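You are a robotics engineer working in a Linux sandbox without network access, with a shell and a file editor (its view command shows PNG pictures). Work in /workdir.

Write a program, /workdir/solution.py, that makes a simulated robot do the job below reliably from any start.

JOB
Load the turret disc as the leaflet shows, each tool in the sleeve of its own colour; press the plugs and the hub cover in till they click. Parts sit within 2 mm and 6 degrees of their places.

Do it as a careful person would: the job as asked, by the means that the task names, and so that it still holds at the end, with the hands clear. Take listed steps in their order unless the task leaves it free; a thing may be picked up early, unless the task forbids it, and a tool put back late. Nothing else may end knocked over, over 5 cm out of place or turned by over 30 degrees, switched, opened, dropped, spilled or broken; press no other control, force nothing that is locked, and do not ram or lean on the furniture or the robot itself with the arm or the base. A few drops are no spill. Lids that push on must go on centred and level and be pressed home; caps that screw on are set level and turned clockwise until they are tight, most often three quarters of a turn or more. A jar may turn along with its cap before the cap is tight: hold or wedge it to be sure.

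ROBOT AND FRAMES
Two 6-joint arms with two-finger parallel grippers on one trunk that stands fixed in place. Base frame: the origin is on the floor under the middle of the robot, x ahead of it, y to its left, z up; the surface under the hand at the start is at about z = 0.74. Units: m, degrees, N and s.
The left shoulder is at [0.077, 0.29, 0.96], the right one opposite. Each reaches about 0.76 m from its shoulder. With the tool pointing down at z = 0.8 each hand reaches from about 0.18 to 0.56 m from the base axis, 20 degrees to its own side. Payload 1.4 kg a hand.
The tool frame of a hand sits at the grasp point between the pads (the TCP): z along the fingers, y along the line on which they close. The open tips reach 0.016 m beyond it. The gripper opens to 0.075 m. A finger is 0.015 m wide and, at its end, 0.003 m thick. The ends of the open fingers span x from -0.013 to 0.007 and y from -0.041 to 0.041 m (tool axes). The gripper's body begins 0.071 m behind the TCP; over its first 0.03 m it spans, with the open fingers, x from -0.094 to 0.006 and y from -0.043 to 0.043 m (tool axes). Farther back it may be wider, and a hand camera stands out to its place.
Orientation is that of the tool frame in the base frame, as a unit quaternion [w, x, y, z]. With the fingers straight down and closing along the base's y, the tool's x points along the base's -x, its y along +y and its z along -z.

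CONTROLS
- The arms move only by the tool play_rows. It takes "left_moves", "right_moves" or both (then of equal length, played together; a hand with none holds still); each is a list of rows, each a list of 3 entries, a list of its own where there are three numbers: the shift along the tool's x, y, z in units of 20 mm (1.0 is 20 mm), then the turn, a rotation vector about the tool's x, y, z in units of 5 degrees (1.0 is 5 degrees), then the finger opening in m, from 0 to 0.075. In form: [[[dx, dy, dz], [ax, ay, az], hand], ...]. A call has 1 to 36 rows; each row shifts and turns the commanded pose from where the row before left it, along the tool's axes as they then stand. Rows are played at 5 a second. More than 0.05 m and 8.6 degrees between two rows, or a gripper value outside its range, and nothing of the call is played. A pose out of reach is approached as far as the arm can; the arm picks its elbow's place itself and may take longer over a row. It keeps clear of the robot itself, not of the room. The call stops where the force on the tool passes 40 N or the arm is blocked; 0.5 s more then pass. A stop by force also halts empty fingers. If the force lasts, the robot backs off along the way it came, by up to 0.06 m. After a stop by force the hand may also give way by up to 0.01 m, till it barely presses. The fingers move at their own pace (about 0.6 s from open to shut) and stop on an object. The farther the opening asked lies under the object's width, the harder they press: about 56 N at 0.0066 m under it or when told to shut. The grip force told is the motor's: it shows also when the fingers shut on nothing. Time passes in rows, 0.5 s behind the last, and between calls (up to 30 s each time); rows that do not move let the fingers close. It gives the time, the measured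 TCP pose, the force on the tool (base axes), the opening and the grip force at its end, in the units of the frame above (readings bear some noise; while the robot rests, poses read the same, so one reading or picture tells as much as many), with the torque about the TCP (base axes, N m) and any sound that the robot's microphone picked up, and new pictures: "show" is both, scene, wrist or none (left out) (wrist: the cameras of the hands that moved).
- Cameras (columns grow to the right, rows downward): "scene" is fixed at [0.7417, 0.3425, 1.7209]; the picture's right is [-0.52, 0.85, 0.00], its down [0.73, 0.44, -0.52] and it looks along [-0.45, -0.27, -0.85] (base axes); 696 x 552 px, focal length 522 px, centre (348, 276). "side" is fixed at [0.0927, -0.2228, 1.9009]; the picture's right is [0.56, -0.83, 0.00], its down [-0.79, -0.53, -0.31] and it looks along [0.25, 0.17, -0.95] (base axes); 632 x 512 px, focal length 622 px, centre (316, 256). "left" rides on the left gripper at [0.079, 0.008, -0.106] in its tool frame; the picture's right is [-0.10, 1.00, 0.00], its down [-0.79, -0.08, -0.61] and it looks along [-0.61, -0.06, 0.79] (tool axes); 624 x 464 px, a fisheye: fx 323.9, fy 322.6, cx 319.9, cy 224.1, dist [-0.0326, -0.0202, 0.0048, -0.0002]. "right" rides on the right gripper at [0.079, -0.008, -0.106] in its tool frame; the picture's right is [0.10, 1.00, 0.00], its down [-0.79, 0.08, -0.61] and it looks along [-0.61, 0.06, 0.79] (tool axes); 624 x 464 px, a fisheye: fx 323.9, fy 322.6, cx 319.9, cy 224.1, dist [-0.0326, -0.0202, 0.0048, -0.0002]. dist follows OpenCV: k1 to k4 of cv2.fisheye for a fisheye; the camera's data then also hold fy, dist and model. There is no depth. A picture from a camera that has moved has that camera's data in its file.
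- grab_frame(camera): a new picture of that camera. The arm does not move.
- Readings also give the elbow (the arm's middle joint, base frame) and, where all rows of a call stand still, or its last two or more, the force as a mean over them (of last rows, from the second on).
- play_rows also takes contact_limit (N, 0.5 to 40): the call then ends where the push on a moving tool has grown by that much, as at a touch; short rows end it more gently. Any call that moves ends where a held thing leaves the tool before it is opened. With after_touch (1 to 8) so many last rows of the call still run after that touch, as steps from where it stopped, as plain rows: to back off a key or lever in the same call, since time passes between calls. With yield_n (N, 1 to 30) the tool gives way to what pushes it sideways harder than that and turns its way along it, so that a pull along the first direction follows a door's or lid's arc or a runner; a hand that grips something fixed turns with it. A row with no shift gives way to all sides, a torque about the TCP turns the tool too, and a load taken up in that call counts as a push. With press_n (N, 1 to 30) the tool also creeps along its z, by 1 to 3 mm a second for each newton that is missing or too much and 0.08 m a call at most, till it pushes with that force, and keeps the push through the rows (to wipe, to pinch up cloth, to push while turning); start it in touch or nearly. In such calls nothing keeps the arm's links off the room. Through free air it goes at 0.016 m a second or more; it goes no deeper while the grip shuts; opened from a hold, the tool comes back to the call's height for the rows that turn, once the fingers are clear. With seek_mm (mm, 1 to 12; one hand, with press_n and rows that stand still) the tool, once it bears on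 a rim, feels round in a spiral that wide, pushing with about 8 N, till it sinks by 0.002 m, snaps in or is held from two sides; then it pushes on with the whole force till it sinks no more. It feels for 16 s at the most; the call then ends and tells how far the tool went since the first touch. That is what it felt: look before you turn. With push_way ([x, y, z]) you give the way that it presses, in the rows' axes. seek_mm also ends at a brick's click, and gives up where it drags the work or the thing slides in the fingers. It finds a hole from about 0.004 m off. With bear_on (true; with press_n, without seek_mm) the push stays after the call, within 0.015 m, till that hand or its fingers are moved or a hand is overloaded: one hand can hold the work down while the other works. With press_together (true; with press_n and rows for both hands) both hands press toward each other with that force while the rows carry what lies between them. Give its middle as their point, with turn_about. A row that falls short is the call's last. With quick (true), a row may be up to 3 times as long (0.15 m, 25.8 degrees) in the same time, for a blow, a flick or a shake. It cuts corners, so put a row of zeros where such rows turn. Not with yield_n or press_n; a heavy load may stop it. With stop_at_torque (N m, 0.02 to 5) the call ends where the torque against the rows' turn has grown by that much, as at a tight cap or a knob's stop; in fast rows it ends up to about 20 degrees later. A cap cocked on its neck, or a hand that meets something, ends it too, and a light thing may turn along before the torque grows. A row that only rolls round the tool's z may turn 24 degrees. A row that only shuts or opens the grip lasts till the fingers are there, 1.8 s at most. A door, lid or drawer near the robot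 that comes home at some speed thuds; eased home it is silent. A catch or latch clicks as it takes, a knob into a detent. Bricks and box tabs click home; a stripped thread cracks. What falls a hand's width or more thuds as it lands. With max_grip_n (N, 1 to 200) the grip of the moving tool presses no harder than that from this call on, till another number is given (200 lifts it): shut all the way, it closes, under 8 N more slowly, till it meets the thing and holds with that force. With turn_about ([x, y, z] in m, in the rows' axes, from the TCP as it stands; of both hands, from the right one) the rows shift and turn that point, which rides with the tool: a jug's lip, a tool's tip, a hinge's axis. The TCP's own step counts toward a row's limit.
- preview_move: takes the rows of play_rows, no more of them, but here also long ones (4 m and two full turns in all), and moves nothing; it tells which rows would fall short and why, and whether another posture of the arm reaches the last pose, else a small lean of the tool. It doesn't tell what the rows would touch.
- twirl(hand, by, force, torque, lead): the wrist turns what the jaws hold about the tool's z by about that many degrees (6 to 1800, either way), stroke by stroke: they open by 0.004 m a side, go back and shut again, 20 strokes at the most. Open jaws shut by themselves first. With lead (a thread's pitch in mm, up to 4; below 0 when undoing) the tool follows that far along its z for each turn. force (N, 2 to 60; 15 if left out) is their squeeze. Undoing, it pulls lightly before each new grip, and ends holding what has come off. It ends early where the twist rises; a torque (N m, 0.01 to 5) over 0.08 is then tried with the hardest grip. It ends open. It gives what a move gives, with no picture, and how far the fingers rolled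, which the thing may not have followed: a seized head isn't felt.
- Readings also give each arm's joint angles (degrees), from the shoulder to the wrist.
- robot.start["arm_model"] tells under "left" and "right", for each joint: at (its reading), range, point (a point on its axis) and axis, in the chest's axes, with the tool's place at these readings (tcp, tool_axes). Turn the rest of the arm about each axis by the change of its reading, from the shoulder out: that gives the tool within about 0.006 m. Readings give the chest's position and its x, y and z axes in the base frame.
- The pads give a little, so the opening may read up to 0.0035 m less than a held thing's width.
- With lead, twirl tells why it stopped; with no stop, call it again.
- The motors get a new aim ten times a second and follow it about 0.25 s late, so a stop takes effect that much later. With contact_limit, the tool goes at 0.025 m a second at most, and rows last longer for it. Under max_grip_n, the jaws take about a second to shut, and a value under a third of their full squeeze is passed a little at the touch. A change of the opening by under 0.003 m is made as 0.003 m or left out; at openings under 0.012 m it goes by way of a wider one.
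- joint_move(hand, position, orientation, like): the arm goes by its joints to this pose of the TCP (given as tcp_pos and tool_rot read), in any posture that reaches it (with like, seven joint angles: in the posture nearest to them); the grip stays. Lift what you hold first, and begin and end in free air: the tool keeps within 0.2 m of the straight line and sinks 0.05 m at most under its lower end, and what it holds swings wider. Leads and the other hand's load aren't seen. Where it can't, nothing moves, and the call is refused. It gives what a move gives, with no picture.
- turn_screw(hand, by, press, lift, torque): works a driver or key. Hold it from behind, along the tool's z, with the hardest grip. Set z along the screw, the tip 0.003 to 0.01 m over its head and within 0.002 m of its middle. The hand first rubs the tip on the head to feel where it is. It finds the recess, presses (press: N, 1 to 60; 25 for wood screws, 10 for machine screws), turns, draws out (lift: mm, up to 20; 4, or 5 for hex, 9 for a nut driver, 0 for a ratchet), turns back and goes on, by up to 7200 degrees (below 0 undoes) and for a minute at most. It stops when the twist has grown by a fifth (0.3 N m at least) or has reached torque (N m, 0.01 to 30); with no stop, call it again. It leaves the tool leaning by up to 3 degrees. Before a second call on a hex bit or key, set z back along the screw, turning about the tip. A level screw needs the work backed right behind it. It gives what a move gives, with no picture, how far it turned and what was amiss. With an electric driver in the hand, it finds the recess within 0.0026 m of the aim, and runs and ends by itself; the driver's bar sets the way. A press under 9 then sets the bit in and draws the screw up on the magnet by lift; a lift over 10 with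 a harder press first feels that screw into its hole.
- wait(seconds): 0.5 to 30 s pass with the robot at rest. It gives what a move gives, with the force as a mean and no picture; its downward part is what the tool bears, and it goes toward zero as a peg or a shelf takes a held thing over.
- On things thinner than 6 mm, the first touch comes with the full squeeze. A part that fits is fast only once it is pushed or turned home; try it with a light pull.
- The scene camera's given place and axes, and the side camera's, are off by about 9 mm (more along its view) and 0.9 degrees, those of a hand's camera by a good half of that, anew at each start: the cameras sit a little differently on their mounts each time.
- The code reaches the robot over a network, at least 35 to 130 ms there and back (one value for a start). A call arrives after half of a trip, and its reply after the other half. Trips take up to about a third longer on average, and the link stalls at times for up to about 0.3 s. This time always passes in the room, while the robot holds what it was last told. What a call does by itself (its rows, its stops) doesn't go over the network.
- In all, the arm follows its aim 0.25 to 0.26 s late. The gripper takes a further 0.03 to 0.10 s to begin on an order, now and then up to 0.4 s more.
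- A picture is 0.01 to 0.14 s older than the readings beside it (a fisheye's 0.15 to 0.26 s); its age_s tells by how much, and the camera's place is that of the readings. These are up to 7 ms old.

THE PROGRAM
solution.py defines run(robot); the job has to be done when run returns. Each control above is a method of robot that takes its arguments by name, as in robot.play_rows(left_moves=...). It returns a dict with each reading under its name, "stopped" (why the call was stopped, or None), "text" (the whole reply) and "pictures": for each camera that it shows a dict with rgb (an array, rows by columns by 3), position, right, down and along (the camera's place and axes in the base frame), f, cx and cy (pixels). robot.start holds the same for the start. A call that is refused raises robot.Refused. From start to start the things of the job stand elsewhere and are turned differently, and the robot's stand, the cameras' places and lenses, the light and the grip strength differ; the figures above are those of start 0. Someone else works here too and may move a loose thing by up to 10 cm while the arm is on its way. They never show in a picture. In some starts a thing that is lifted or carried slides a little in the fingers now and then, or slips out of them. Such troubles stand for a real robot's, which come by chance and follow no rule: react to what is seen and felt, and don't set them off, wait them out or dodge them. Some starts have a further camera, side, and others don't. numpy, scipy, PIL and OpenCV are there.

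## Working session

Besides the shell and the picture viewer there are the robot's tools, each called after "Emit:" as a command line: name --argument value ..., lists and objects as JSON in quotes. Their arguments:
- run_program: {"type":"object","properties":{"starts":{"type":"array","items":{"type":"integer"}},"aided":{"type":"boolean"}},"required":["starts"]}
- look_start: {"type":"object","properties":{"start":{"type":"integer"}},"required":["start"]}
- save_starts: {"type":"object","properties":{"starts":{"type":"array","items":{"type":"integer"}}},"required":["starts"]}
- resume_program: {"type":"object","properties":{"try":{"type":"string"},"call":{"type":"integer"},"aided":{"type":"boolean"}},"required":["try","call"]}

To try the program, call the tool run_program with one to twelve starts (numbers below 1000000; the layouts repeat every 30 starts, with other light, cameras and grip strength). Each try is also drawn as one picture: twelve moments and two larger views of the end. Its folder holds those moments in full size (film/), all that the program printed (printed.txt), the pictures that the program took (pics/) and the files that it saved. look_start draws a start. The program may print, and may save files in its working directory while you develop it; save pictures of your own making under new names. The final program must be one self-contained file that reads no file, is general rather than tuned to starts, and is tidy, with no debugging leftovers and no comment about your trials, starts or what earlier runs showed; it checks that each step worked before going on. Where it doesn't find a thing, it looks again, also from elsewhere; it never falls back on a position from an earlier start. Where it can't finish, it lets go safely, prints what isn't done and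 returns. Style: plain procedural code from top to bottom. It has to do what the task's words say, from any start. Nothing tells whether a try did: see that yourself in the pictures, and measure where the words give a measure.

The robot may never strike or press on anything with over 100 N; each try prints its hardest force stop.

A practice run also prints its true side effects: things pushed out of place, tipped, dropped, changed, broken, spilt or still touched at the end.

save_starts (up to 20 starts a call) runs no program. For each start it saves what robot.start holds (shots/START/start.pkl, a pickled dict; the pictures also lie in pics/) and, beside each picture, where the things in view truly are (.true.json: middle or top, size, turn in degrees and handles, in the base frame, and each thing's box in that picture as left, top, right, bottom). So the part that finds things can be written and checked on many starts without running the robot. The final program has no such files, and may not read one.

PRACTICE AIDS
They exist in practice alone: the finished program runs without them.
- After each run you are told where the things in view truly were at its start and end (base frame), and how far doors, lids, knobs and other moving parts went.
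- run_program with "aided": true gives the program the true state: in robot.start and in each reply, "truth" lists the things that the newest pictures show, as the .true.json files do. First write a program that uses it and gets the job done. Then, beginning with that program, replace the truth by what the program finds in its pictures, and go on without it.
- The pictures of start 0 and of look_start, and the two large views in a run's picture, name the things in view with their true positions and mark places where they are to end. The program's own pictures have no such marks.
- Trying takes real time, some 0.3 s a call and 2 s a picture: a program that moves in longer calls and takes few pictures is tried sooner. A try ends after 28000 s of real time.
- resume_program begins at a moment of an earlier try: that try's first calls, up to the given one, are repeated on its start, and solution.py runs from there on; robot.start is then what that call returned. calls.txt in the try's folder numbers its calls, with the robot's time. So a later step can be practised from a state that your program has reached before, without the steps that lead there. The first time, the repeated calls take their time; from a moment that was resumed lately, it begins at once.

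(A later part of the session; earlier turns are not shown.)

```bash
cd /workdir && cat src/a_math.py src/b_arm.py
```

```text
import numpy as np
import cv2
from scipy.ndimage import gaussian_filter1d
from scipy.optimize import least_squares
from scipy.spatial import ConvexHull
from scipy.spatial.transform import Rotation

DEG = np.pi / 180
HANDS = ("left", "right")
UP = np.array([0.0, 0.0, 1.0])
DOWN = np.diag([-1.0, 1.0, -1.0, 1.0])


# ---------------------------------------------------------------- poses (4 x 4 matrices, or stacks of them)

def unit(v):
    return v / (np.linalg.norm(v, axis=-1, keepdims=True) + 1e-12)


def pose(place=(0, 0, 0), turn=np.eye(3)):
    place, turn = np.asarray(place, float), np.asarray(turn, float)
    out = np.zeros(np.broadcast_shapes(place.shape[:-1], turn.shape[:-2]) + (4, 4))
    out[..., :3, :3], out[..., :3, 3], out[..., 3, 3] = turn, place, 1
    return out


def spin(axis, angle):
    """A turn about the x, y or z axis (0, 1, 2)."""
    i, j = (axis + 1) % 3, (axis + 2) % 3
    out = np.zeros(np.shape(angle) + (4, 4)) + np.eye(4)
    out[..., i, i] = out[..., j, j] = np.cos(angle)
    out[..., j, i], out[..., i, j] = np.sin(angle), -np.sin(angle)
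    return out


def inverse(t):
    back = np.swapaxes(t[..., :3, :3], -1, -2)
    return pose(-(back @ t[..., :3, 3:])[..., 0], back)


def carry(t, points):
    return np.asarray(points) @ np.swapaxes(t[..., :3, :3], -1, -2) + (t[..., None, :3, 3] if t.ndim > 2 else t[:3, 3])


def from_six(v):
    return pose(v[..., :3], Rotation.from_rotvec(v[..., 3:]).as_matrix())


def to_six(t):
    return np.concatenate([t[..., :3, 3], Rotation.from_matrix(t[..., :3, :3]).as_rotvec()], -1)


def raised(t, height):
    return pose(np.multiply.outer(height, UP)) @ t


def wrapped(angle):
    return (angle + np.pi) % (2 * np.pi) - np.pi


def heading(t):
    return np.arctan2(t[..., 1, 0], t[..., 0, 0])


def slant(t):
    return np.arccos(np.clip(t[..., 2, 2], -1, 1))


def ring(count, first=0.0):
    angle = first + np.arange(count) * 2 * np.pi / count
    return np.stack([np.cos(angle), np.sin(angle), 0 * angle], 1)


# ---------------------------------------------------------------- arm kinematics

def make_arm(start, hand):
    """Link lengths and joint ranges, with the joints counted from upper arm upright and tool down."""
    model, used = start["arm_model"][hand], [0, 1, 3, 4, 5, 6]
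    zero = np.array([0, 0, 90, 90, 90, 0]) * DEG
    chest = pose(start["chest position"])
    frame, points, signs = chest, [], []
    for k, j in enumerate(used):
        axis, point = unit(np.array(model["axis"][j])), np.array(model["point"][j])
        points.append(carry(frame, point))
        signs.append(np.sign((frame[:3, :3] @ axis).sum()))
        frame = frame @ pose(point, Rotation.from_rotvec(axis * (zero[k] - model["at"][j] * DEG)).as_matrix()) @ pose(-point)
    wrist = np.array([points[5][0], points[5][1], points[4][2]])
    links = np.diff([[*points[0][:2], points[1][2]], points[1], points[2], points[3], wrist, carry(frame, model["tcp"])], axis=0)
    limits = np.sort((np.array(model["range"])[used] * DEG - zero[:, None]) * np.array(signs)[:, None], 1)
    return dict(hand=hand, base=np.array([*points[0][:2], points[1][2]]), links=links * [1, 0, 1], limits=limits)


def joint_frames(arm, q):
    frames = [pose(arm["base"]) @ spin(2, q[..., 0])]
    for k, axis in enumerate((1, 1, 1, 0)):
        frames.append(frames[-1] @ pose(arm["links"][k]) @ spin(axis, q[..., k + 1]))
    return frames + [frames[-1] @ spin(2, q[..., 5]) @ pose(arm["links"][4]) @ DOWN]


def forward(arm, q):
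    return joint_frames(arm, q)[-1]


def joints_for(arm, tool):
    """Joint angles for a tool pose; NaN where the arm is too short."""
    _, upper, fore, drop, grip = arm["links"]
    wrist = tool @ DOWN @ pose(-grip)
    x, y, z = np.moveaxis(wrist[..., :3, 3] - arm["base"], -1, 0)
    yaw = np.arctan2(y, x)
    m = spin(2, -yaw) @ wrist
    pitch = np.arctan2(m[..., 0, 2], m[..., 2, 2])
    out = np.hypot(x, y) - arm["links"][0, 0] - drop[2] * np.sin(pitch)
    up = z - drop[2] * np.cos(pitch)
    a, b, span = np.linalg.norm(upper), np.linalg.norm(fore), np.hypot(out, up)
    cosine = (a * a + span * span - b * b) / (2 * a * span)
    shoulder = np.arctan2(out, up) - np.arccos(np.where(np.abs(cosine) < 0.995, cosine, np.nan))
    forearm = np.arctan2(out - a * np.sin(shoulder), up - a * np.cos(shoulder)) - np.arctan2(fore[0], fore[2])
    return np.stack([yaw, shoulder, forearm - shoulder, wrapped(pitch - forearm), -np.arcsin(np.clip(m[..., 1, 2], -1, 1)),
                     np.arctan2(m[..., 1, 0], m[..., 1, 1])], -1)


# ---------------------------------------------------------------- where a hand truly is

# Per arm: 6 joint offsets, 4 sags (rad per 100 N m), 6 for the camera's mount, 3 for the arm's foot.
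TUNE_MEAN = np.r_[np.zeros(6), 0.04, -0.2, 0.8, 1.2, np.zeros(9)]
TUNE_SPREAD = np.r_[np.array([0.8, 0.8, 0.8, 2, 2, 3]) * DEG, 0.08, 0.15, 0.4, 0.8, 0.004, 0.004, 0.007, [0.6 * DEG] * 3, [0.001] * 3]
BACKLASH = 0.12 * DEG


def gravity_load(arm, q):
    frames = joint_frames(arm, q)
    at = [f[..., :3, 3] for f in frames]
    masses = (((at[2] + at[3]) / 2, 1.0, 2), (at[3], 0.5, 3), (at[4], 0.4, 4), ((frames[5] @ [-0.044, 0, -0.1, 1])[..., :3], 0.7, 5))
    return np.stack([sum((np.cross(centre - at[j], -9.81 * kg * UP) * frames[j][..., :3, axis]).sum(-1)
                         for centre, kg, link in masses if link >= j) for j, axis in ((1, 1), (2, 1), (3, 1), (4, 0))], -1)


def joint_error(arm, q, slack, tune):
    error = tune[:6] + 0 * q
    error[..., 1:5] += gravity_load(arm, q) * tune[6:10] / 100
    error[..., 0] -= BACKLASH * slack
    return error


def modelled_tool(arm, q, slack, tune):
    return pose(tune[16:]) @ forward(arm, q + joint_error(arm, q, slack, tune))


def camera_mount(arm, tune):
    return arm["mount"] @ from_six(tune[10:16])


def tool_now(arm):
    return arm["nudge"] @ modelled_tool(arm, arm["joints"], arm["slack"], arm["tune"])


def readings_for(arm, tool):
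    """The joint readings at which the tool truly has this pose."""
    q = joints_for(arm, pose(-arm["tune"][16:]) @ inverse(arm["nudge"]) @ tool)
    return q - joint_error(arm, q, arm["slack"], arm["tune"])


def joint_room(arm, q):
    room = np.minimum(q - arm["limits"][:, 0], arm["limits"][:, 1] - q).min(-1)
    return np.where(np.isnan(room), -1.0, room)


def tool_pose(place, facing, lean):
    """A tool pose whose fingers point down and, by lean, toward the compass direction facing."""
    return pose(place) @ spin(2, facing) @ spin(1, -np.asarray(lean)) @ DOWN


def told_camera(picture):
    axes = np.stack([picture["right"], picture["down"], picture["along"]], 1)
    return pose(picture["position"], Rotation.from_matrix(axes).as_matrix())


def told_tool(reply, hand):
    return pose(reply[hand + "_tcp_pos"], Rotation.from_quat(np.roll(reply[hand + "_tool_rot"], -1)).as_matrix())


def take_readings(arm, reply):
    hand = arm["hand"]
    told = told_tool(reply, hand)
    if hand in reply["pictures"]:
        camera = told_camera(reply["pictures"][hand])
        arm["pictures"] += 1
        arm["mount"] = arm["mount"] @ from_six(to_six(inverse(told @ arm["mount"]) @ camera) / arm["pictures"])
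        told = camera @ inverse(arm["mount"])
    q = joints_for(arm, told)
    arm["slack"] = np.clip(arm["slack"] + (q[0] - arm["joints"][0]) / BACKLASH, -1, 1)
    arm.update(told=told, joints=q, width=reply[hand + "_width"], force=np.array(reply[hand + "_force"]))


def start_arm(start, hand):
    arm, told = make_arm(start, hand), told_tool(start, hand)
    arm.update(side=1 if hand == "left" else -1, tune=TUNE_MEAN.copy(), nudge=np.eye(4), aim=told, joints=joints_for(arm, told),
               slack=0.0, opening=min(start[hand + "_width"], 0.075), held=None, pictures=0, fixes=[], finger_fixes=[],
               mount=inverse(told) @ told_camera(start["pictures"][hand]))
    take_readings(arm, start)
    return arm


# ---------------------------------------------------------------- moving

def play(job, arm, aims, picture=False, **options):
    """Commands these poses, one a row; the call's reply is returned."""
    aims = list(aims) + [aims[-1]] * picture
    while aims:
        batch, aims = np.array(aims[:36]), aims[36:]
        steps = to_six(inverse(np.concatenate([arm["aim"][None], batch[:-1]])) @ batch)
        rows = [[(s[:3] / 0.02).tolist(), (s[3:] / (5 * DEG)).tolist(), float(arm["opening"])] for s in steps]
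        reply = job["robot"].play_rows(**{arm["hand"] + "_moves": rows}, show="wrist" if picture and not aims else "none", **options)
        for each in job["arms"]:
            take_readings(each, reply)
        reply["short"] = bool(reply["stopped"]) or "out of reach" in reply["text"]
        reply["click"] = any(line.startswith("heard") and ("snap" in line or "click" in line) for line in reply["text"].split("\n"))
        job["clicked"] |= reply["click"]
        arm["aim"] = arm["told"] if reply["short"] else batch[-1]
        if reply["short"]:
            break
    return reply


def line_to(arm, aim, step):
    """Poses on the straight line from the commanded pose to another."""
    start = arm["aim"]
    shift, turn = aim[:3, 3] - start[:3, 3], to_six(inverse(start) @ aim)[3:]
    count = int(max(1, np.ceil(np.linalg.norm(shift) / step), np.ceil(np.linalg.norm(turn) / min(7 * DEG, 5 * step))))
    share = np.arange(1, count + 1)[:, None] / count
    return pose(share * shift) @ start @ from_six(share * np.r_[0, 0, 0, turn])


def joint_path(arm, stops, pace=1.0):
    """Joint angles along straight lines through the stops, eased in and out and spaced to suit the rows."""
    fine = np.concatenate([stops[:1]] + [np.linspace(a, b, 40)[1:] for a, b in zip(stops[:-1], stops[1:])])
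    tools = forward(arm, fine)
    steps = to_six(inverse(tools[:-1]) @ tools[1:])
    rows = np.maximum(np.linalg.norm(steps[:, :3], axis=1) / 0.04, np.linalg.norm(steps[:, 3:], axis=1) / (7.5 * DEG)) / pace
    rows = np.r_[0, np.cumsum(rows + 1e-9)]
    count = int(np.ceil(rows[-1])) + 2
    speed = np.minimum(np.minimum(np.arange(1, count + 1), np.arange(count, 0, -1)) / 2.5, 1)
    speed = speed if speed.sum() >= rows[-1] else np.insert(speed, count // 2, 1)
    return np.stack([np.interp(np.cumsum(speed) / speed.sum() * rows[-1], rows, joint) for joint in fine.T], 1)


def set_opening(job, arm, opening, picture=False):
    arm["opening"] = min(opening, 0.075)
    return play(job, arm, [arm["aim"]], picture)
```

```bash
cd /workdir && cat src/c_shapes.py
```

```text
# ---------------------------------------------------------------- shapes (sizes in mm, origin at the foot)

TABLE = 0.74
# Red, green and blue once the wood is balanced, then the spreads of saturation, hue and brightness.
PALETTE = dict(any=(95, 90, 82, 0, 0.35, 0.8), wood=(128, 104, 75, 0.12, 0.025, 0.4), grey=(118, 119, 120, 0, 0.025, 0.25),
               steel=(92, 86, 75, 1.0, 0.06, 0.55), dark=(50, 49, 48, 0, 0.04, 0.4), black=(24, 25, 25, 0, 0.06, 0.5),
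               red=(160, 55, 52, 0.2, 0.05, 0.4), blue=(48, 84, 155, 0.22, 0.06, 0.4), green=(50, 122, 65, 0.2, 0.05, 0.4),
               white=(168, 167, 162, 0, 0.03, 0.28), orange=(165, 88, 35, 0.2, 0.06, 0.4), yellow=(155, 127, 28, 0.22, 0.04, 0.4),
               gold=(140, 110, 42, 0.3, 0.05, 0.45), rack=(70, 105, 77, 0.12, 0.035, 0.35), paper=(168, 165, 158, 0, 0.04, 0.35))
COLOURS = tuple(PALETTE)
LABELS = ("red", "blue", "yellow", "green", "white", "yellow", "orange", "yellow")
STATIONS = pose([0, 0, 0.06]) @ spin(2, np.pi + np.arange(8) * np.pi / 4) @ pose([0.085, 0, 0])
SHANKS = dict(white=16, orange=20, green=14, red=10, blue=12)


def solid(colour, corners, spacing=3.0):
    """A convex solid: its planes, and short pieces of its edges with the two faces that meet there."""
    hull = ConvexHull(np.array(corners) / 1000)
    facet, corner = np.nonzero(hull.neighbors > np.arange(len(hull.neighbors))[:, None])
    faces = hull.equations[np.stack([facet, hull.neighbors[facet, corner]], 1), :3]
    a, b = (hull.points[hull.simplices[facet, (corner + k) % 3]] for k in (1, 2))
    count = np.maximum(1, np.round(np.linalg.norm(b - a, axis=1) * 1000 / spacing)).astype(int)
    count *= (faces[:, 0] * faces[:, 1]).sum(1) < 0.99999
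    edge = np.repeat(np.arange(len(count)), count)
    piece = (b - a)[edge] / count[edge, None]
    middle = (hull.min_bound + hull.max_bound) / 2
    return dict(colour=COLOURS.index(colour), corners=hull.points, planes=np.unique(hull.equations.round(7), axis=0),
                middle=middle, radius=np.linalg.norm(hull.points - middle, axis=1).max(), pieces=piece, faces=faces[edge],
                points=a[edge] + piece * (np.arange(len(edge)) - (np.cumsum(count) - count)[edge] + 0.5)[:, None])


def turned(colour, *profile, at=(0, 0)):
    """A round solid from pairs of diameter and height."""
    sides = 32 if profile[0][0] > 18 else 16
    return solid(colour, np.concatenate([ring(sides) * across / 2 * (1 + 3.3 / sides ** 2) + [*at, z] for across, z in profile]))


def rod(colour, across, low, high, at=(0, 0)):
    return turned(colour, (across, low), (across, high), at=at)


def prism(colour, outline, low, high, spacing=3.0):
    return solid(colour, [(x, y, z) for x, y, *_ in outline for z in (low, high)], spacing)


def block(colour, x, y, z, spacing=3.0):
    return prism(colour, [(a, b) for a in x for b in y], *z, spacing)


def spot(colour, across, z, at=(0, 0)):
    return rod(colour, across, z - 0.5, z + 0.05, at)


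def shape(*solids, unmarked=("any", "steel", "black")):
    """Solids that belong together. The unmarked colours are left out when the shape is searched for."""
    whole = {key: np.concatenate([s[key] for s in solids]) for key in ("corners", "points", "pieces", "faces")}
    middle = (whole["corners"].min(0) + whole["corners"].max(0)) / 2
    return dict(whole, solids=solids, middle=middle, radius=np.linalg.norm(whole["corners"] - middle, axis=1).max(),
                unmarked=unmarked, area=sum(s["radius"] ** 2 * 2 for s in solids if COLOURS[s["colour"]] not in unmarked),
                middles=np.array([s["middle"] for s in solids]), radii=np.array([s["radius"] for s in solids]))


def make_shapes():
    """The shapes of the things on the table, by name."""
    shapes = {}
    places, outline = STATIONS[:, :2, 3] * 1000, ring(8, np.pi / 8) * 127.3
    shapes["disc"] = shape(
        prism("steel", outline, 18, 59.9, 6), prism("grey", outline, 59.5, 60, 6), rod("dark", 150, 0, 18), spot("any", 40.7, 60),
        *[block(colour, (x - 8.6, x + 9.3), (y - 8.4, y + 8.4), (59.5, 60.9)) for colour, (x, y) in zip(LABELS, places * 47 / 85)],
        *[spot("black", 20.2, 60, at) for at in places], *[spot("black", 6, 60, at) for at in places * 1.2],
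        unmarked=("any", "steel", "black", "grey", "dark"))
    shapes["pointer"] = shape(prism("orange", [(-125, 0), (-152, 15), (-152, -15)], 0, 60), block("dark", (-152, -70), (-15, 15), (0, 4)))
    shapes["tool rack"] = shape(block("rack", (-56, 56), (-130, 130), (0, 28), 8),
                                *[spot("any", across, 28, (x, y)) for x, across in ((-30, 26), (30, 18)) for y in range(-104, 105, 52)])
    shapes["holder rack"] = shape(block("rack", (-67, 67), (-107, 107), (0, 42), 8),
                                  *[spot("black", 21, 42, (x, y)) for x in (-36, 36) for y in (-73, 0, 73)])
    shapes["leaflet"] = shape(solid("paper", [(x + back, y, z) for x, z in ((0, 3), (150, 263)) for y in (-205, 205) for back in (0, 3)], 10))
    shapes["cover"] = shape(rod("dark", 39.5, 0, 8), turned("dark", (54, 8), (54, 20), (48, 23)))
    shapes["plug"] = shape(rod("yellow", 20, 0, 12), rod("yellow", 42, 12, 15), turned("yellow", (22, 15), (22, 25.5), (19, 27)))
    shapes["holder"] = shape(
        rod("steel", 20, 0, 36), rod("steel", 5.5, 30, 36, (17, 0)), spot("black", 27, 70),
        prism("dark", [(x, y * side) for x, y in ((22, 22), (-12, 22), (-22, 12)) for side in (1, -1)], 36, 70),
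        spot("gold", 7, 70, (17, 17)), spot("gold", 7, 70, (17, -17)), unmarked=("steel", "black", "gold"))
    heads = dict(white=[rod("steel", 16, 57, 62), turned("dark", (28, 62), (28, 70), (1, 84))],
                 orange=[rod("steel", 20, 57, 62), rod("gold", 28, 62, 76)],
                 green=[rod("steel", 14, 57, 65), rod("steel", 15, 65, 100)],
                 red=[turned("steel", (10, 57), (10, 80), (1, 85))],
                 blue=[rod("steel", 12, 57, 61), turned("gold", (12, 61), (12, 104), (1, 108))])
    for colour, shank in SHANKS.items():
        shapes[colour + " sleeve"] = shape(rod("steel", 25, 0, 26), rod(colour, 32, 26, 36), spot("any", shank + 1, 36))
        shapes[colour + " tool"] = shape(rod("steel", shank, 0, 43), rod(colour, shank + 0.4, 43, 57), *heads[colour])
    return shapes


def make_finger(side):
    """A finger in the tool's axes, with its pad at y = 0."""
    tip = [(7, 0, 16), (7, 3, 16), (4, 0.5, 15.5), (0.5, 0.5, 14.8), (-2.8, 0.5, 14.5), (-2.8, 3, 14.5), (-5.6, 0.6, 13), (-7.9, 0.7, 10.7)]
    waist = [(7, 0, -10), (7, 7.3, -10), (-25.5, 1.5, -10), (-25.5, 4, -10)]
    root = [(7, 0, -58), (7, 25.8, -58), (-88, 3, -58), (-88, 25.8, -58), (-44, 2.2, -29)]
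    return shape(solid("dark", np.array(tip + waist) * [1, side, 1]), solid("dark", np.array(waist + root) * [1, side, 1]),
                 block("dark", (-90, 7), (0, 26 * side), (-72, -58), 20))


SHAPES = make_shapes()
FINGERS = {side: make_finger(side) for side in (1, -1)}
PALM = shape(block("dark", (-94, 7), (-48, 48), (-101, -58), 20), rod("dark", 62, -195, -101, (-44, 0)))
ROOM = [dict(name="table", pose=pose([0, 0, TABLE]), shape=shape(block("wood", (140, 900), (-800, 800), (-30, 0), 500))),
        dict(name="platform", pose=pose([0, 0, TABLE]), shape=shape(block("dark", (-200, 165), (-430, 430), (70, 120), 500)))]


def make_thing(name, place):
    return dict(name=name, kind=name.split()[-1], shape=SHAPES[name], pose=place, done=False)


def gripper(tool, width):
    return [dict(name="finger", shape=FINGERS[side], pose=tool @ pose([0, side * width / 2, 0])) for side in (1, -1)] + [
        dict(name="palm", shape=PALM, pose=tool)]


def toward(rays, offsets, radii):
    """For each ray and ball, whether the ray meets it."""
    return rays @ offsets.T > np.where((offsets ** 2).sum(-1) > radii ** 2, np.sqrt(np.abs((offsets ** 2).sum(-1) - radii ** 2)), -9)


def trace(eye, rays, things):
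    """For rays from one point: how far they go, the colour they meet and the index of the thing."""
    nearness, colour, owner = np.full(len(rays), 0.1), np.zeros(len(rays), int), np.full(len(rays), -1)
    middles = np.array([carry(thing["pose"], thing["shape"]["middle"]) for thing in things])
    meets = toward(rays, middles - eye, np.array([thing["shape"]["radius"] for thing in things]))
    for k in np.nonzero(meets.any(0))[0]:
        form, place, chosen = things[k]["shape"], things[k]["pose"], np.nonzero(meets[:, k])[0]
        start, ways = (eye - place[:3, 3]) @ place[:3, :3], rays[chosen] @ place[:3, :3]
        near = toward(ways, form["middles"] - start, form["radii"])
        for j in np.nonzero(near.any(0))[0]:
            planes, index = form["solids"][j]["planes"], chosen[near[:, j]]
            outside = planes[:, :3] @ start + planes[:, 3]
            if outside.max() > 0:
                crossing = -(planes[:, :3] / (outside[:, None] + 1e-12)) @ ways[near[:, j]].T
                enter = crossing[outside > 0].min(0)
                hit = enter > np.maximum(crossing[outside <= 0].max(0), nearness[index])
                nearness[index[hit]], colour[index[hit]], owner[index[hit]] = enter[hit], form["solids"][j]["colour"], k
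    return 1 / nearness, colour, owner
```

```bash
cd /workdir && cat src/d_vision.py
```

```text
# ---------------------------------------------------------------- pictures

def make_lens(picture):
    """A fisheye's figures, with the ray of each pixel."""
    lens = dict(focal=np.array([picture["f"], picture["fy"]]), centre=np.array([picture["cx"], picture["cy"]]),
                bend=np.r_[picture["dist"][::-1], 1], gain=np.ones(3))
    height, width = picture["rgb"].shape[:2]
    flat = (np.stack(np.meshgrid(np.arange(width), np.arange(height)), -1) - lens["centre"]) / lens["focal"]
    angles = np.linspace(0, 1.45, 300)
    angle = np.interp(np.linalg.norm(flat, axis=2), angles * np.polyval(lens["bend"], angles ** 2), angles)[..., None]
    lens["rays"] = np.concatenate([unit(flat) * np.sin(angle), np.cos(angle)], -1).astype(np.float32)
    lit = cv2.morphologyEx((picture["rgb"].max(2) > 5).astype(np.uint8), cv2.MORPH_CLOSE, np.ones((9, 9)))
    lens["valid"] = cv2.erode(lit, np.ones((9, 9)), borderValue=0)
    return lens


def pixels(view, points):
    lens, local = view["lens"], (points - view["camera"][:3, 3]) @ view["camera"][:3, :3]
    angle = np.minimum(np.arctan2(np.hypot(local[..., 0], local[..., 1]), local[..., 2]), 1.45)[..., None]
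    return unit(local[..., :2]) * angle * np.polyval(lens["bend"], angle ** 2) * lens["focal"] + lens["centre"]


def sample(image, at):
    """A picture's values at pixel places given as rows by columns by 2."""
    return cv2.remap(image, at.astype(np.float32), None, cv2.INTER_LINEAR)


def is_valid(view, at):
    valid = view["lens"]["valid"]
    return valid[np.clip(at[..., 1], 0, valid.shape[0] - 1).astype(int), np.clip(at[..., 0], 0, valid.shape[1] - 1).astype(int)] > 0


def tint(rgb):
    """Two figures for the hue and one for the brightness."""
    logs = np.log(rgb + np.float32(8))
    return np.stack([logs[..., 0] - logs[..., 1], logs[..., 2] - logs[..., 1], (logs[..., 0] + logs[..., 1] + logs[..., 2]) / 3])


TINTS = np.concatenate([tint(np.array(list(PALETTE.values()))[:, :3]), np.array(list(PALETTE.values()))[:, 3:].T]).astype(np.float32)
TRUST = np.array([dict(any=0.4, black=0.4, steel=0.6).get(colour, 1.0) for colour in COLOURS])


def likeness(tints, colour):
    """The probability density of tints for a colour (an index, or an array of them)."""
    a, b, bright, saturation, hue, brightness = TINTS[:, colour]
    da, db, noise = tints[0] - a, tints[1] - b, hue ** 2 + 4 * np.exp(-2 * tints[2])
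    long = noise + saturation ** 2 * (a * a + b * b)
    miss = (da * da + db * db - (saturation * (da * a + db * b)) ** 2 / long) / noise + ((tints[2] - bright) / brightness) ** 2
    return (1 + miss / 8) ** -5.5 / (np.sqrt(noise * long) * brightness)


def find_edges(view, things, scene, reach):
    """For pieces of the things' visible outlines: the place, the way across in pixels per m, a weight, and the edges seen near by."""
    eye = view["camera"][:3, 3]
    points = np.concatenate([carry(t["pose"], t["shape"]["points"]) for t in things])
    pieces, faces = (np.concatenate([t["shape"][key] @ t["pose"][:3, :3].T for t in things]) for key in ("pieces", "faces"))
    front = np.einsum("nkc,nc->nk", faces, eye - points) > 0
    keep = (front[:, 0] != front[:, 1]) | (front[:, 0] & ((faces[:, 0] * faces[:, 1]).sum(1) < 0.9))
    keep &= is_valid(view, pixels(view, points))
    points, pieces = points[keep], pieces[keep]
    at, across = pixels(view, points), unit(np.cross(points - eye, pieces))
    along = pixels(view, points + pieces) - at
    normal = unit(along[:, ::-1] * [1, -1])
    scale = ((pixels(view, points + 1e-4 * across) - at) * normal).sum(1)[:, None] / 1e-4 + 1e-6
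    rays = points + np.multiply.outer([0, -1.2, 1.2], across / scale) - eye
    far, colour, owner = (x.reshape(3, -1) for x in trace(eye, unit(rays).reshape(-1, 3), things + scene))
    clear, own = far > np.linalg.norm(rays[0], axis=1) - 0.0007, (owner >= 0) & (owner < len(things))
    keep = clear[0] & (clear | own)[1:].all(0) & (colour[1] != colour[2])
    if not keep.any():
        return None
    at, along, normal, colour = at[keep], along[keep], normal[keep], colour[:, keep, None]
    steps = np.arange(-reach - 3, reach + 3.1, 0.5)
    line = at[:, None] + steps[:, None] * normal[:, None]
    profile = sum(sample(view["rgb"], line + k * unit(along)[:, None]).astype(np.float32) for k in (-1, 0, 1)) * view["lens"]["gain"] / 3
    slope = np.linalg.norm(gaussian_filter1d(profile, 1.5, axis=1, order=1), axis=2)
    tints = tint(gaussian_filter1d(profile, 1.0, axis=1))
    before, after = (likeness(tints, colour[k]) + 0.3 * likeness(tints, 0) for k in (1, 2))
    odds = np.clip(np.log(before / after), -2.5, 2.5)
    change = (odds[:, :-10] + odds[:, 2:-8] - odds[:, 8:-2] - odds[:, 10:]) / 2
    low, peak, high = slope[:, 4:-6], slope[:, 5:-5], slope[:, 6:-4]
    strength = (peak / (1.5 + np.exp(tints[2][:, 5:-5]) / 50)) ** 2
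    scores = ((peak >= low) & (peak > high)) * strength / (1 + strength) / (1 + np.exp(1 - change))
    offsets = steps[5:-5] + 0.25 * np.clip((high - low) / np.maximum(2 * peak - low - high, 1e-6), -1, 1)
    best = np.argsort(-scores, axis=1)[:, :4]
    weights = np.minimum(np.linalg.norm(along, axis=1) / 3, 1.5) * TRUST[colour[1:, :, 0]].min(0)
    return points[keep], (across * scale)[keep], weights, np.take_along_axis(offsets, best, 1), np.take_along_axis(scores, best, 1)


def fit(things, views, others, spread, reach=6, frame=None, blur=0.7):
    """Moves the things as one body till their outlines lie on the pictures' edges.

    spread: how far they may shift and turn in the frame's axes. Returns the share of the outline that was matched,
    the amount matched, and the pictures' information about those six figures."""
    frame, prior, moved = things[0]["pose"] if frame is None else frame, np.diag(1 / np.square(spread)), np.zeros(6)
    for width in (reach, max(3, 2 * blur), 2 + blur)[:3 if reach > 8 else 2]:
        found = [find_edges(view, things, [t for t in others + view["hand"] if not any(t is u for u in things)], width) for view in views]
        if not any(found):
            return dict(share=0.0, amount=0.0, information=np.zeros((6, 6)))
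        points, across, weights, offsets, scores = (np.concatenate(x) for x in zip(*filter(None, found)))
        across = across @ frame[:3, :3]
        rows, step = np.concatenate([across, np.cross(carry(inverse(frame), points), across)], 1), np.zeros(6)
        for soft in np.geomspace(width / 1.4, blur, 10):
            near = scores * np.exp(-0.5 * ((offsets - (rows @ step)[:, None]) / soft) ** 2)
            matched = weights * near.sum(1) / (near.sum(1) + 0.15)
            weighted = rows.T * matched / max(soft, 1) ** 2
            step = np.linalg.solve(weighted @ rows + prior, weighted @ ((near * offsets).sum(1) / (near.sum(1) + 1e-9)) - prior @ moved)
        for thing in things:
            thing["pose"] = frame @ from_six(step) @ inverse(frame) @ thing["pose"]
        frame, moved = frame @ from_six(step), moved + step
    return dict(share=matched.sum() / weights.sum(), amount=matched.sum(), information=weighted @ rows)


def support(tints, colour, behind):
    """How much rather the tints are of this colour than of what would show without the thing, from -1 to 1."""
    other = likeness(tints, 0)
    odds = np.clip(np.log((likeness(tints, colour) + 0.03 * other) / (likeness(tints, behind) + 0.5 * other)) / 2, -1, 1)
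    return np.where((behind == 0) | (behind == COLOURS.index("paper")), np.minimum(odds, 0.2), odds)


def agreement(thing, views, others):
    """How well the thing's colours show where it should be seen (-1 to 1), and the area seen in multiples of its own."""
    total = area = 0.0
    for view in views:
        eye, rim = view["camera"][:3, 3], pixels(view, carry(thing["pose"], thing["shape"]["corners"]))
        low, high = np.maximum(rim.min(0), 0).astype(int), np.maximum(rim.max(0) + 1, 0).astype(int)
        stride = int(1 + np.sqrt(np.prod(high - low)) / 45)
        box = slice(low[1], high[1], stride), slice(low[0], high[0], stride)
        valid = view["lens"]["valid"][box] > 0
        rays = view["lens"]["rays"][box][valid] @ view["camera"][:3, :3].T
        far, colour, owner = trace(eye, rays, [thing])
        behind_far, behind, _ = trace(eye, rays[owner == 0], [t for t in others + view["hand"] if t is not thing])
        seen = np.nonzero(owner == 0)[0][behind_far > far[owner == 0]]
        weights = np.where(colour[seen] == COLOURS.index("steel"), 0.15, 1.0) * (colour[seen] > 0) * (far[seen] * stride / 324) ** 2
        weights *= min(1, 0.3 / np.linalg.norm(eye - thing["pose"][:3, 3])) ** 2
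        total += weights @ support(tint(view["rgb"][box][valid][seen] * view["lens"]["gain"]), colour[seen], behind[behind_far > far[owner == 0]])
        area += weights.sum()
    own = thing["shape"]["area"]
    return total / (area + 0.15 * own), area / own


def make_chart(views, others, low, high, cell=0.004):
    """A grid over a part of the table, on which the pictures' evidence is gathered when it is asked for."""
    grid = np.stack(np.meshgrid(*[np.arange(a, b, cell) for a, b in zip(low, high)], [0.0], indexing="ij"), -1)[:, :, 0]
    chart = dict(grid=grid, cell=cell, layers={}, views=[])
    for view in views:
        rays = view["lens"]["rays"][::2, ::2]
        far, behind, _ = trace(view["camera"][:3, 3], rays.reshape(-1, 3) @ view["camera"][:3, :3].T, others + view["hand"])
        far = cv2.erode(far.reshape(rays.shape[:2]).astype(np.float32) * view["lens"]["valid"][::2, ::2], np.ones((3, 3)))
        chart["views"].append((view, far, behind.reshape(far.shape).astype(np.uint8)))
    return chart


def layer(chart, colour, height):
    """The mean evidence for a colour at a height over each cell."""
    if (colour, height) not in chart["layers"]:
        points, total, count = (chart["grid"] + height * UP).astype(np.float32), 0, 0.5
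        for view, far, behind in chart["views"]:
            at, distance = pixels(view, points), np.linalg.norm(points - view["camera"][:3, 3], axis=2)
            weights = (sample(far, at / 2) > distance - 0.003) * np.minimum(1, 0.3 / distance) ** 2
            tints = tint(cv2.blur(view["rgb"], (3, 3))[::2, ::2] * view["lens"]["gain"].astype(np.float32))
            total, count = total + weights * sample(support(tints, colour, behind), at / 2), count + weights
        chart["layers"][colour, height] = (total / count).astype(np.float32)
    return chart["layers"][colour, height]


def sweep(chart, form, stance, turns, count):
    """The likeliest poses for a shape in this stance, from marks just inside and outside its coloured solids."""
    marks = []
    for part in form["solids"]:
        if COLOURS[part["colour"]] not in form["unmarked"]:
            spokes = part["corners"][::max(1, len(part["corners"]) // 16)] - part["middle"]
            half = np.abs(spokes).max(0)
            inset = np.minimum(0.5, 0.005 / half)
            for factor, weight in ((1 - inset, 1.0), (1 + 1.5 * np.minimum(1, 0.005 / half) * [1, 1, 0], -0.4)):
                marks += [(part["colour"], point, weight) for point in carry(stance, part["middle"] + spokes * factor)]
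    scores, size = [], chart["grid"].shape[1::-1]
    for turn in turns:
        total = 0
        for colour, point, weight in marks:
            x, y, z = carry(spin(2, turn), point)
            values = layer(chart, colour, round(z / 0.006) * 0.006)
            moved = cv2.warpAffine(values, np.array([[1, 0, -y / chart["cell"]], [0, 1, -x / chart["cell"]]]), size, borderValue=-0.3)
            total = total + weight * (moved if weight > 0 else np.maximum(moved, 0))
        scores.append(total * 2 / len(marks))
    best, which = np.max(scores, 0), np.argmax(scores, 0)
    peaks = np.argwhere((best == cv2.dilate(best, np.ones((7, 7)))) & (best > 0))
    return [pose(chart["grid"][i, j]) @ spin(2, turns[which[i, j]]) @ stance for i, j in sorted(peaks, key=lambda p: -best[tuple(p)])[:count]]
```

```bash
cd /workdir && cat src/e_calib.py lib.py shapefit.py
```

```text
# ---------------------------------------------------------------- learning how far the arms are off

def make_view(arm, picture):
    if "lens" not in arm:
        arm["lens"] = make_lens(picture)
    view = dict(arm=arm, lens=arm["lens"], rgb=picture["rgb"], joints=arm["joints"], slack=arm["slack"], width=arm["width"])
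    return place_view(view, tool_now(arm))


def place_view(view, tool):
    view.update(tool=tool, camera=tool @ camera_mount(view["arm"], view["arm"]["tune"]), hand=gripper(tool, view["width"]))
    return view


def balance(views):
    """Sets a camera's colour gains so that the table's wood has its usual colour."""
    table = np.stack(np.meshgrid(np.linspace(0.22, 0.6, 30), np.linspace(-0.5, 0.5, 60), [TABLE]), -1)[:, :, 0]
    rgb = np.concatenate([sample(view["rgb"], pixels(view, table)).reshape(-1, 3) for view in views]).astype(float)
    wood = rgb[(rgb[:, 0] > 1.35 * rgb[:, 2]) & (rgb[:, 0] > 1.08 * rgb[:, 1]) & (rgb[:, 0] > 60)]
    ratios = np.median(wood / wood[:, 1:2], 0)
    views[0]["lens"]["gain"] = np.array(PALETTE["wood"][:3]) / ratios / np.median(wood[:, 1])


def whitener(information, shift, turn):
    """Turns a pose's error into standard deviations, allowing for this much error that no picture reveals."""
    spread = np.linalg.inv(information + np.eye(6)) + np.diag([shift] * 3 + [turn] * 3) ** 2
    return np.linalg.cholesky(np.linalg.inv(spread)).T


def note_disc(view, disc, result):
    """Keeps where the disc was seen from the camera."""
    view["arm"]["fixes"].append((view["joints"], view["slack"], inverse(disc["pose"]) @ view["camera"],
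                                 whitener(result["information"], 0.0005, 0.1 * DEG)))


def calibrate(job):
    """Fits both arms' errors and the disc's place to all that has been noted."""
    size = len(TUNE_MEAN)

    def misfit(values):
        disc = pose([*values[-3:-1], TABLE]) @ spin(2, values[-1])
        parts = []
        for arm, tune in zip(job["arms"], values[:-3].reshape(2, size)):
            parts.append((tune - TUNE_MEAN) / TUNE_SPREAD)
            mount = camera_mount(arm, tune)
            if arm["fixes"]:
                joints, slack, seen, whiten = (np.array(x) for x in zip(*arm["fixes"]))
                errors = (whiten @ to_six(seen @ inverse(modelled_tool(arm, joints, slack, tune) @ mount) @ disc)[..., None])[..., 0]
                parts.append((errors / (1 + (errors ** 2).sum(1, keepdims=True) / 25) ** 0.35).ravel())
            parts += [whiten @ to_six(seen @ inverse(mount)) for seen, whiten in arm["finger_fixes"]]
        return np.concatenate(parts)

    disc = job["disc"]["pose"]
    first = np.concatenate([arm["tune"] for arm in job["arms"]] + [[*disc[:2, 3], heading(disc)]])
    values = least_squares(misfit, first, x_scale=np.r_[TUNE_SPREAD, TUNE_SPREAD, 0.01, 0.01, 0.01], max_nfev=15).x
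    for arm, tune in zip(job["arms"], values[:-3].reshape(2, size)):
        arm["tune"] = tune
    job["disc"]["pose"] = pose([*values[-3:-1], TABLE]) @ spin(2, values[-1])


def spot_disc(view, low, high):
    """Searches one picture for the disc; notes and returns it if it is there."""
    chart = make_chart([view], ROOM[:1], low, high)
    for place in sweep(chart, SHAPES["disc"], raised(np.eye(4), TABLE), np.arange(-15, 16, 5) * DEG, 1):
        disc = make_thing("disc", place)
        for reach in (14, 6):
            result = fit([disc], [view], ROOM, [0.02] * 3 + [4 * DEG] * 3, reach, raised(disc["pose"], 0.06))
        if result["share"] > 0.5 and result["amount"] > 120:
            note_disc(view, disc, fit([disc], [view], ROOM, [0.02] * 3 + [4 * DEG] * 3, 3))
            return disc
import sys,glob,json,pickle,time
sys.path.insert(0,'/workdir')
from rb import load, Log, extra
from plot import grid, panel
for _f in sorted(glob.glob('/workdir/src/[a-z]_*.py')): exec(compile(open(_f).read(),_f,'exec'))
np.set_printoptions(precision=3,suppress=True,linewidth=200)
TNAME={'tool holder':'holder','spotting drill':'red tool','twist drill':'blue tool','reamer':'green tool','countersink':'white tool','bar stop':'orange tool','blanking plug':'plug'}
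def truth(s):
    out=[]
    for t in json.load(open('/workdir/shots/%d/pics/000_scene.true.json'%(s%30)))['things']:
        n=TNAME.get(t['name'],t['name'].replace(' reducing',''))
        out.append(dict(make_thing(n,pose([*t['centre'][:2],t['foot_top_z'][0]])@spin(2,t['yaw']*DEG)),tilt=t['tilt']))
    return out
def overlay(view,things,S=2,box=None,cols=None,gain=1.0):
    """draws class borders of the model on the picture (turned upright); box in picture px"""
    x0,y0,x1,y1=box or (0,0,624,464)
    at=np.stack(np.meshgrid((np.arange((x1-x0)*S)+0.5)/S-0.5+x0,(np.arange((y1-y0)*S)+0.5)/S-0.5+y0),-1)
    im=np.clip(cv2.remap(view['rgb'],at.astype(np.float32),None,cv2.INTER_CUBIC)*gain,0,255).astype(np.uint8)
    for t in things:
        f=t['shape']; P=carry(t['pose'],f['points']); eye=view['camera'][:3,3]
        fr=np.einsum('nkc,nc->nk',f['faces']@t['pose'][:3,:3].T,eye-P)>0
        m=(fr[:,0]!=fr[:,1])|(fr.all(1)&((f['faces'][:,0]*f['faces'][:,1]).sum(1)<0.9)); P=P[m]
        d,_,_=trace(eye,unit(P-eye),things); P=P[d>np.linalg.norm(P-eye,axis=1)-0.0006]
        for u in (pixels(view,P)-[x0,y0]+0.5)*S-0.5:
            if abs(u).max()<5000: cv2.circle(im,tuple(np.round(u*16).astype(int)),12,(0,255,255) if t['name'] in('finger','palm') else (255,0,255),-1,cv2.LINE_AA,4)
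    return im[::-1,::-1].copy()
def label(im,t): cv2.putText(im,str(t),(3,12),0,0.42,(255,255,0)); return im
def showfit(view,things,others,S=3,pad=25,gain=1.0,box=None):
    """green: matched edge found; magenta: model point unmatched"""
    P=np.concatenate([pixels(view,carry(t['pose'],t['shape']['corners'])) for t in things]) if box is None else None
    x0,y0,x1,y1=box or (max(0,int(P[:,0].min()-pad)),max(0,int(P[:,1].min()-pad)),min(624,int(P[:,0].max()+pad)),min(464,int(P[:,1].max()+pad)))
    if x1-x0<4 or y1-y0<4: return np.zeros((20,20,3),np.uint8)
    im=np.clip(cv2.resize(view['rgb'][y0:y1,x0:x1],None,fx=S,fy=S,interpolation=cv2.INTER_CUBIC)*gain,0,255).astype(np.uint8)
    f=find_edges(view,things,[t for t in others+view['hand'] if not any(t is u for u in things)],3)
    if f:
        p,a,w,off,sc=f; near=(sc*np.exp(-0.5*(off/0.8)**2)).sum(1)
        for u,n in zip((pixels(view,p)-[x0,y0]+0.5)*S-0.5,near): cv2.circle(im,tuple(np.round(u*16).astype(int)),14,(0,255,0) if n>0.2 else (255,0,255),-1,cv2.LINE_AA,4)
    return im[::-1,::-1].copy()
def replay(run):
    """job with views from a logged run (uncalibrated)"""
    L=load('/workdir/runs/'+run); st=L[0][2]
    if 'arm_model' not in st: raise Exception('resumed run')
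    job=dict(arms=[start_arm(st,h) for h in HANDS],views=[])
    for i,(n,kw,r) in enumerate(L):
        if 'left_tcp_pos' not in r: continue
        for a in job['arms']:
            if i: take_readings(a,r)
            if a['hand'] in r['pictures']: job['views'].append(dict(make_view(a,r['pictures'][a['hand']]),i=i))
    for a in job['arms']:
        vs=[v for v in job['views'] if v['arm'] is a]; balance(vs)
    return job
def replace_views(job):
    for v in job['views']: place_view(v,modelled_tool(v['arm'],v['joints'],v['slack'],v['arm']['tune']))
def fix_errors(job):
    for a in job['arms']:
        for q,s,seen,wh in a['fixes']:
            e=to_six(seen@inverse(modelled_tool(a,q,s,a['tune'])@camera_mount(a,a['tune']))@job['disc']['pose']); yield a['hand'][0],np.r_[e[:3]*1000,e[3:]/DEG],np.linalg.norm(wh@e)
from lib import *
from scipy.spatial import cKDTree
def shapefit(build,p,sig,groups,iters=3,reach=3,soft=0.8):
    """build(p)-> dict key->shape. groups: list of dict(things=[thing with 'key'], views, others, spread, frame?)"""
    names=list(p); p=dict(p); p0=dict(p)
    for it in range(iters):
        S=build(p); D={}
        for n in names:
            S2=build({**p,n:p[n]+0.01})
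            for k in S:
                j=cKDTree(S2[k]['points']).query(S[k]['points'])[1]; d=(S2[k]['points'][j]-S[k]['points'])/0.01
                d[np.linalg.norm(d,axis=1)>0.005]=0; D[n,k]=d
        trees={k:cKDTree(S[k]['points']) for k in S}; H=np.diag([1/sig.get(n,3.0)**2 for n in names]); b=H@np.array([p0[n]-p[n] for n in names]); ss=sw=0
        for g in groups:
            for t in g['things']: t['shape']=S[t['key']]
            if 'start' in g:
                for t,s in zip(g['things'],g['start']): t['pose']=s
            else: g['start']=[t['pose'] for t in g['things']]
            fr=g.get('frame',g['start'][0]); g['res']=fit(g['things'],g['views'],g['others'],g['spread'],g.get('reach',reach),fr,soft)
            mv=g['things'][0]['pose']@inverse(g['start'][0]); g['moved']=to_six(inverse(fr)@mv@fr); fr=mv@fr; R=[];Y=[];Wt=[]
            for v in g['views']:
                f=find_edges(v,g['things'],[t for t in g['others']+v['hand'] if not any(t is u for u in g['things'])],3)
                if not f: continue
                P,a,w,off,sc=f; near=sc*np.exp(-0.5*(off/soft/1.3)**2); J=np.zeros((len(P),len(names)))
                for t in g['things']:
                    dist,j=trees[t['key']].query(carry(inverse(t['pose']),P)); m=dist<1e-7
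                    for c,n in enumerate(names): J[m,c]=((D[n,t['key']][j[m]]@t['pose'][:3,:3].T)*a[m]).sum(1)
                al=a@fr[:3,:3]; R.append(np.c_[J,al,np.cross(carry(inverse(fr),P),al)]); Y.append((near*off).sum(1)/(near.sum(1)+1e-9)); Wt.append(w*near.sum(1)/(near.sum(1)+0.15))
            if not R: continue
            R,Y,Wt=map(np.concatenate,(R,Y,Wt)); A=(R.T*Wt)@R; y=(R.T*Wt)@Y; n=len(names); pr=np.diag(1/np.square(g['spread'])); A[n:,n:]+=pr; y[n:]-=pr@g['moved']
            K=A[:n,n:]@np.linalg.inv(A[n:,n:]); H=H+A[:n,:n]-K@A[n:,:n]; b=b+y[:n]-K@y[n:]; ss+=Wt@Y**2; sw+=Wt.sum()
        d=np.linalg.solve(H,b)
        for n,x in zip(names,d): p[n]+=x
        print('rms %.3f share %.3f'%(np.sqrt(ss/sw),np.mean([g['res']['share'] for g in groups])),' '.join('%s=%.2f'%(n,p[n])+('(%.2f)'%s if it==iters-1 else '') for n,s in zip(names,np.sqrt(np.diag(np.linalg.inv(H))))) if it in (0,iters-1) else '')
    return p
```

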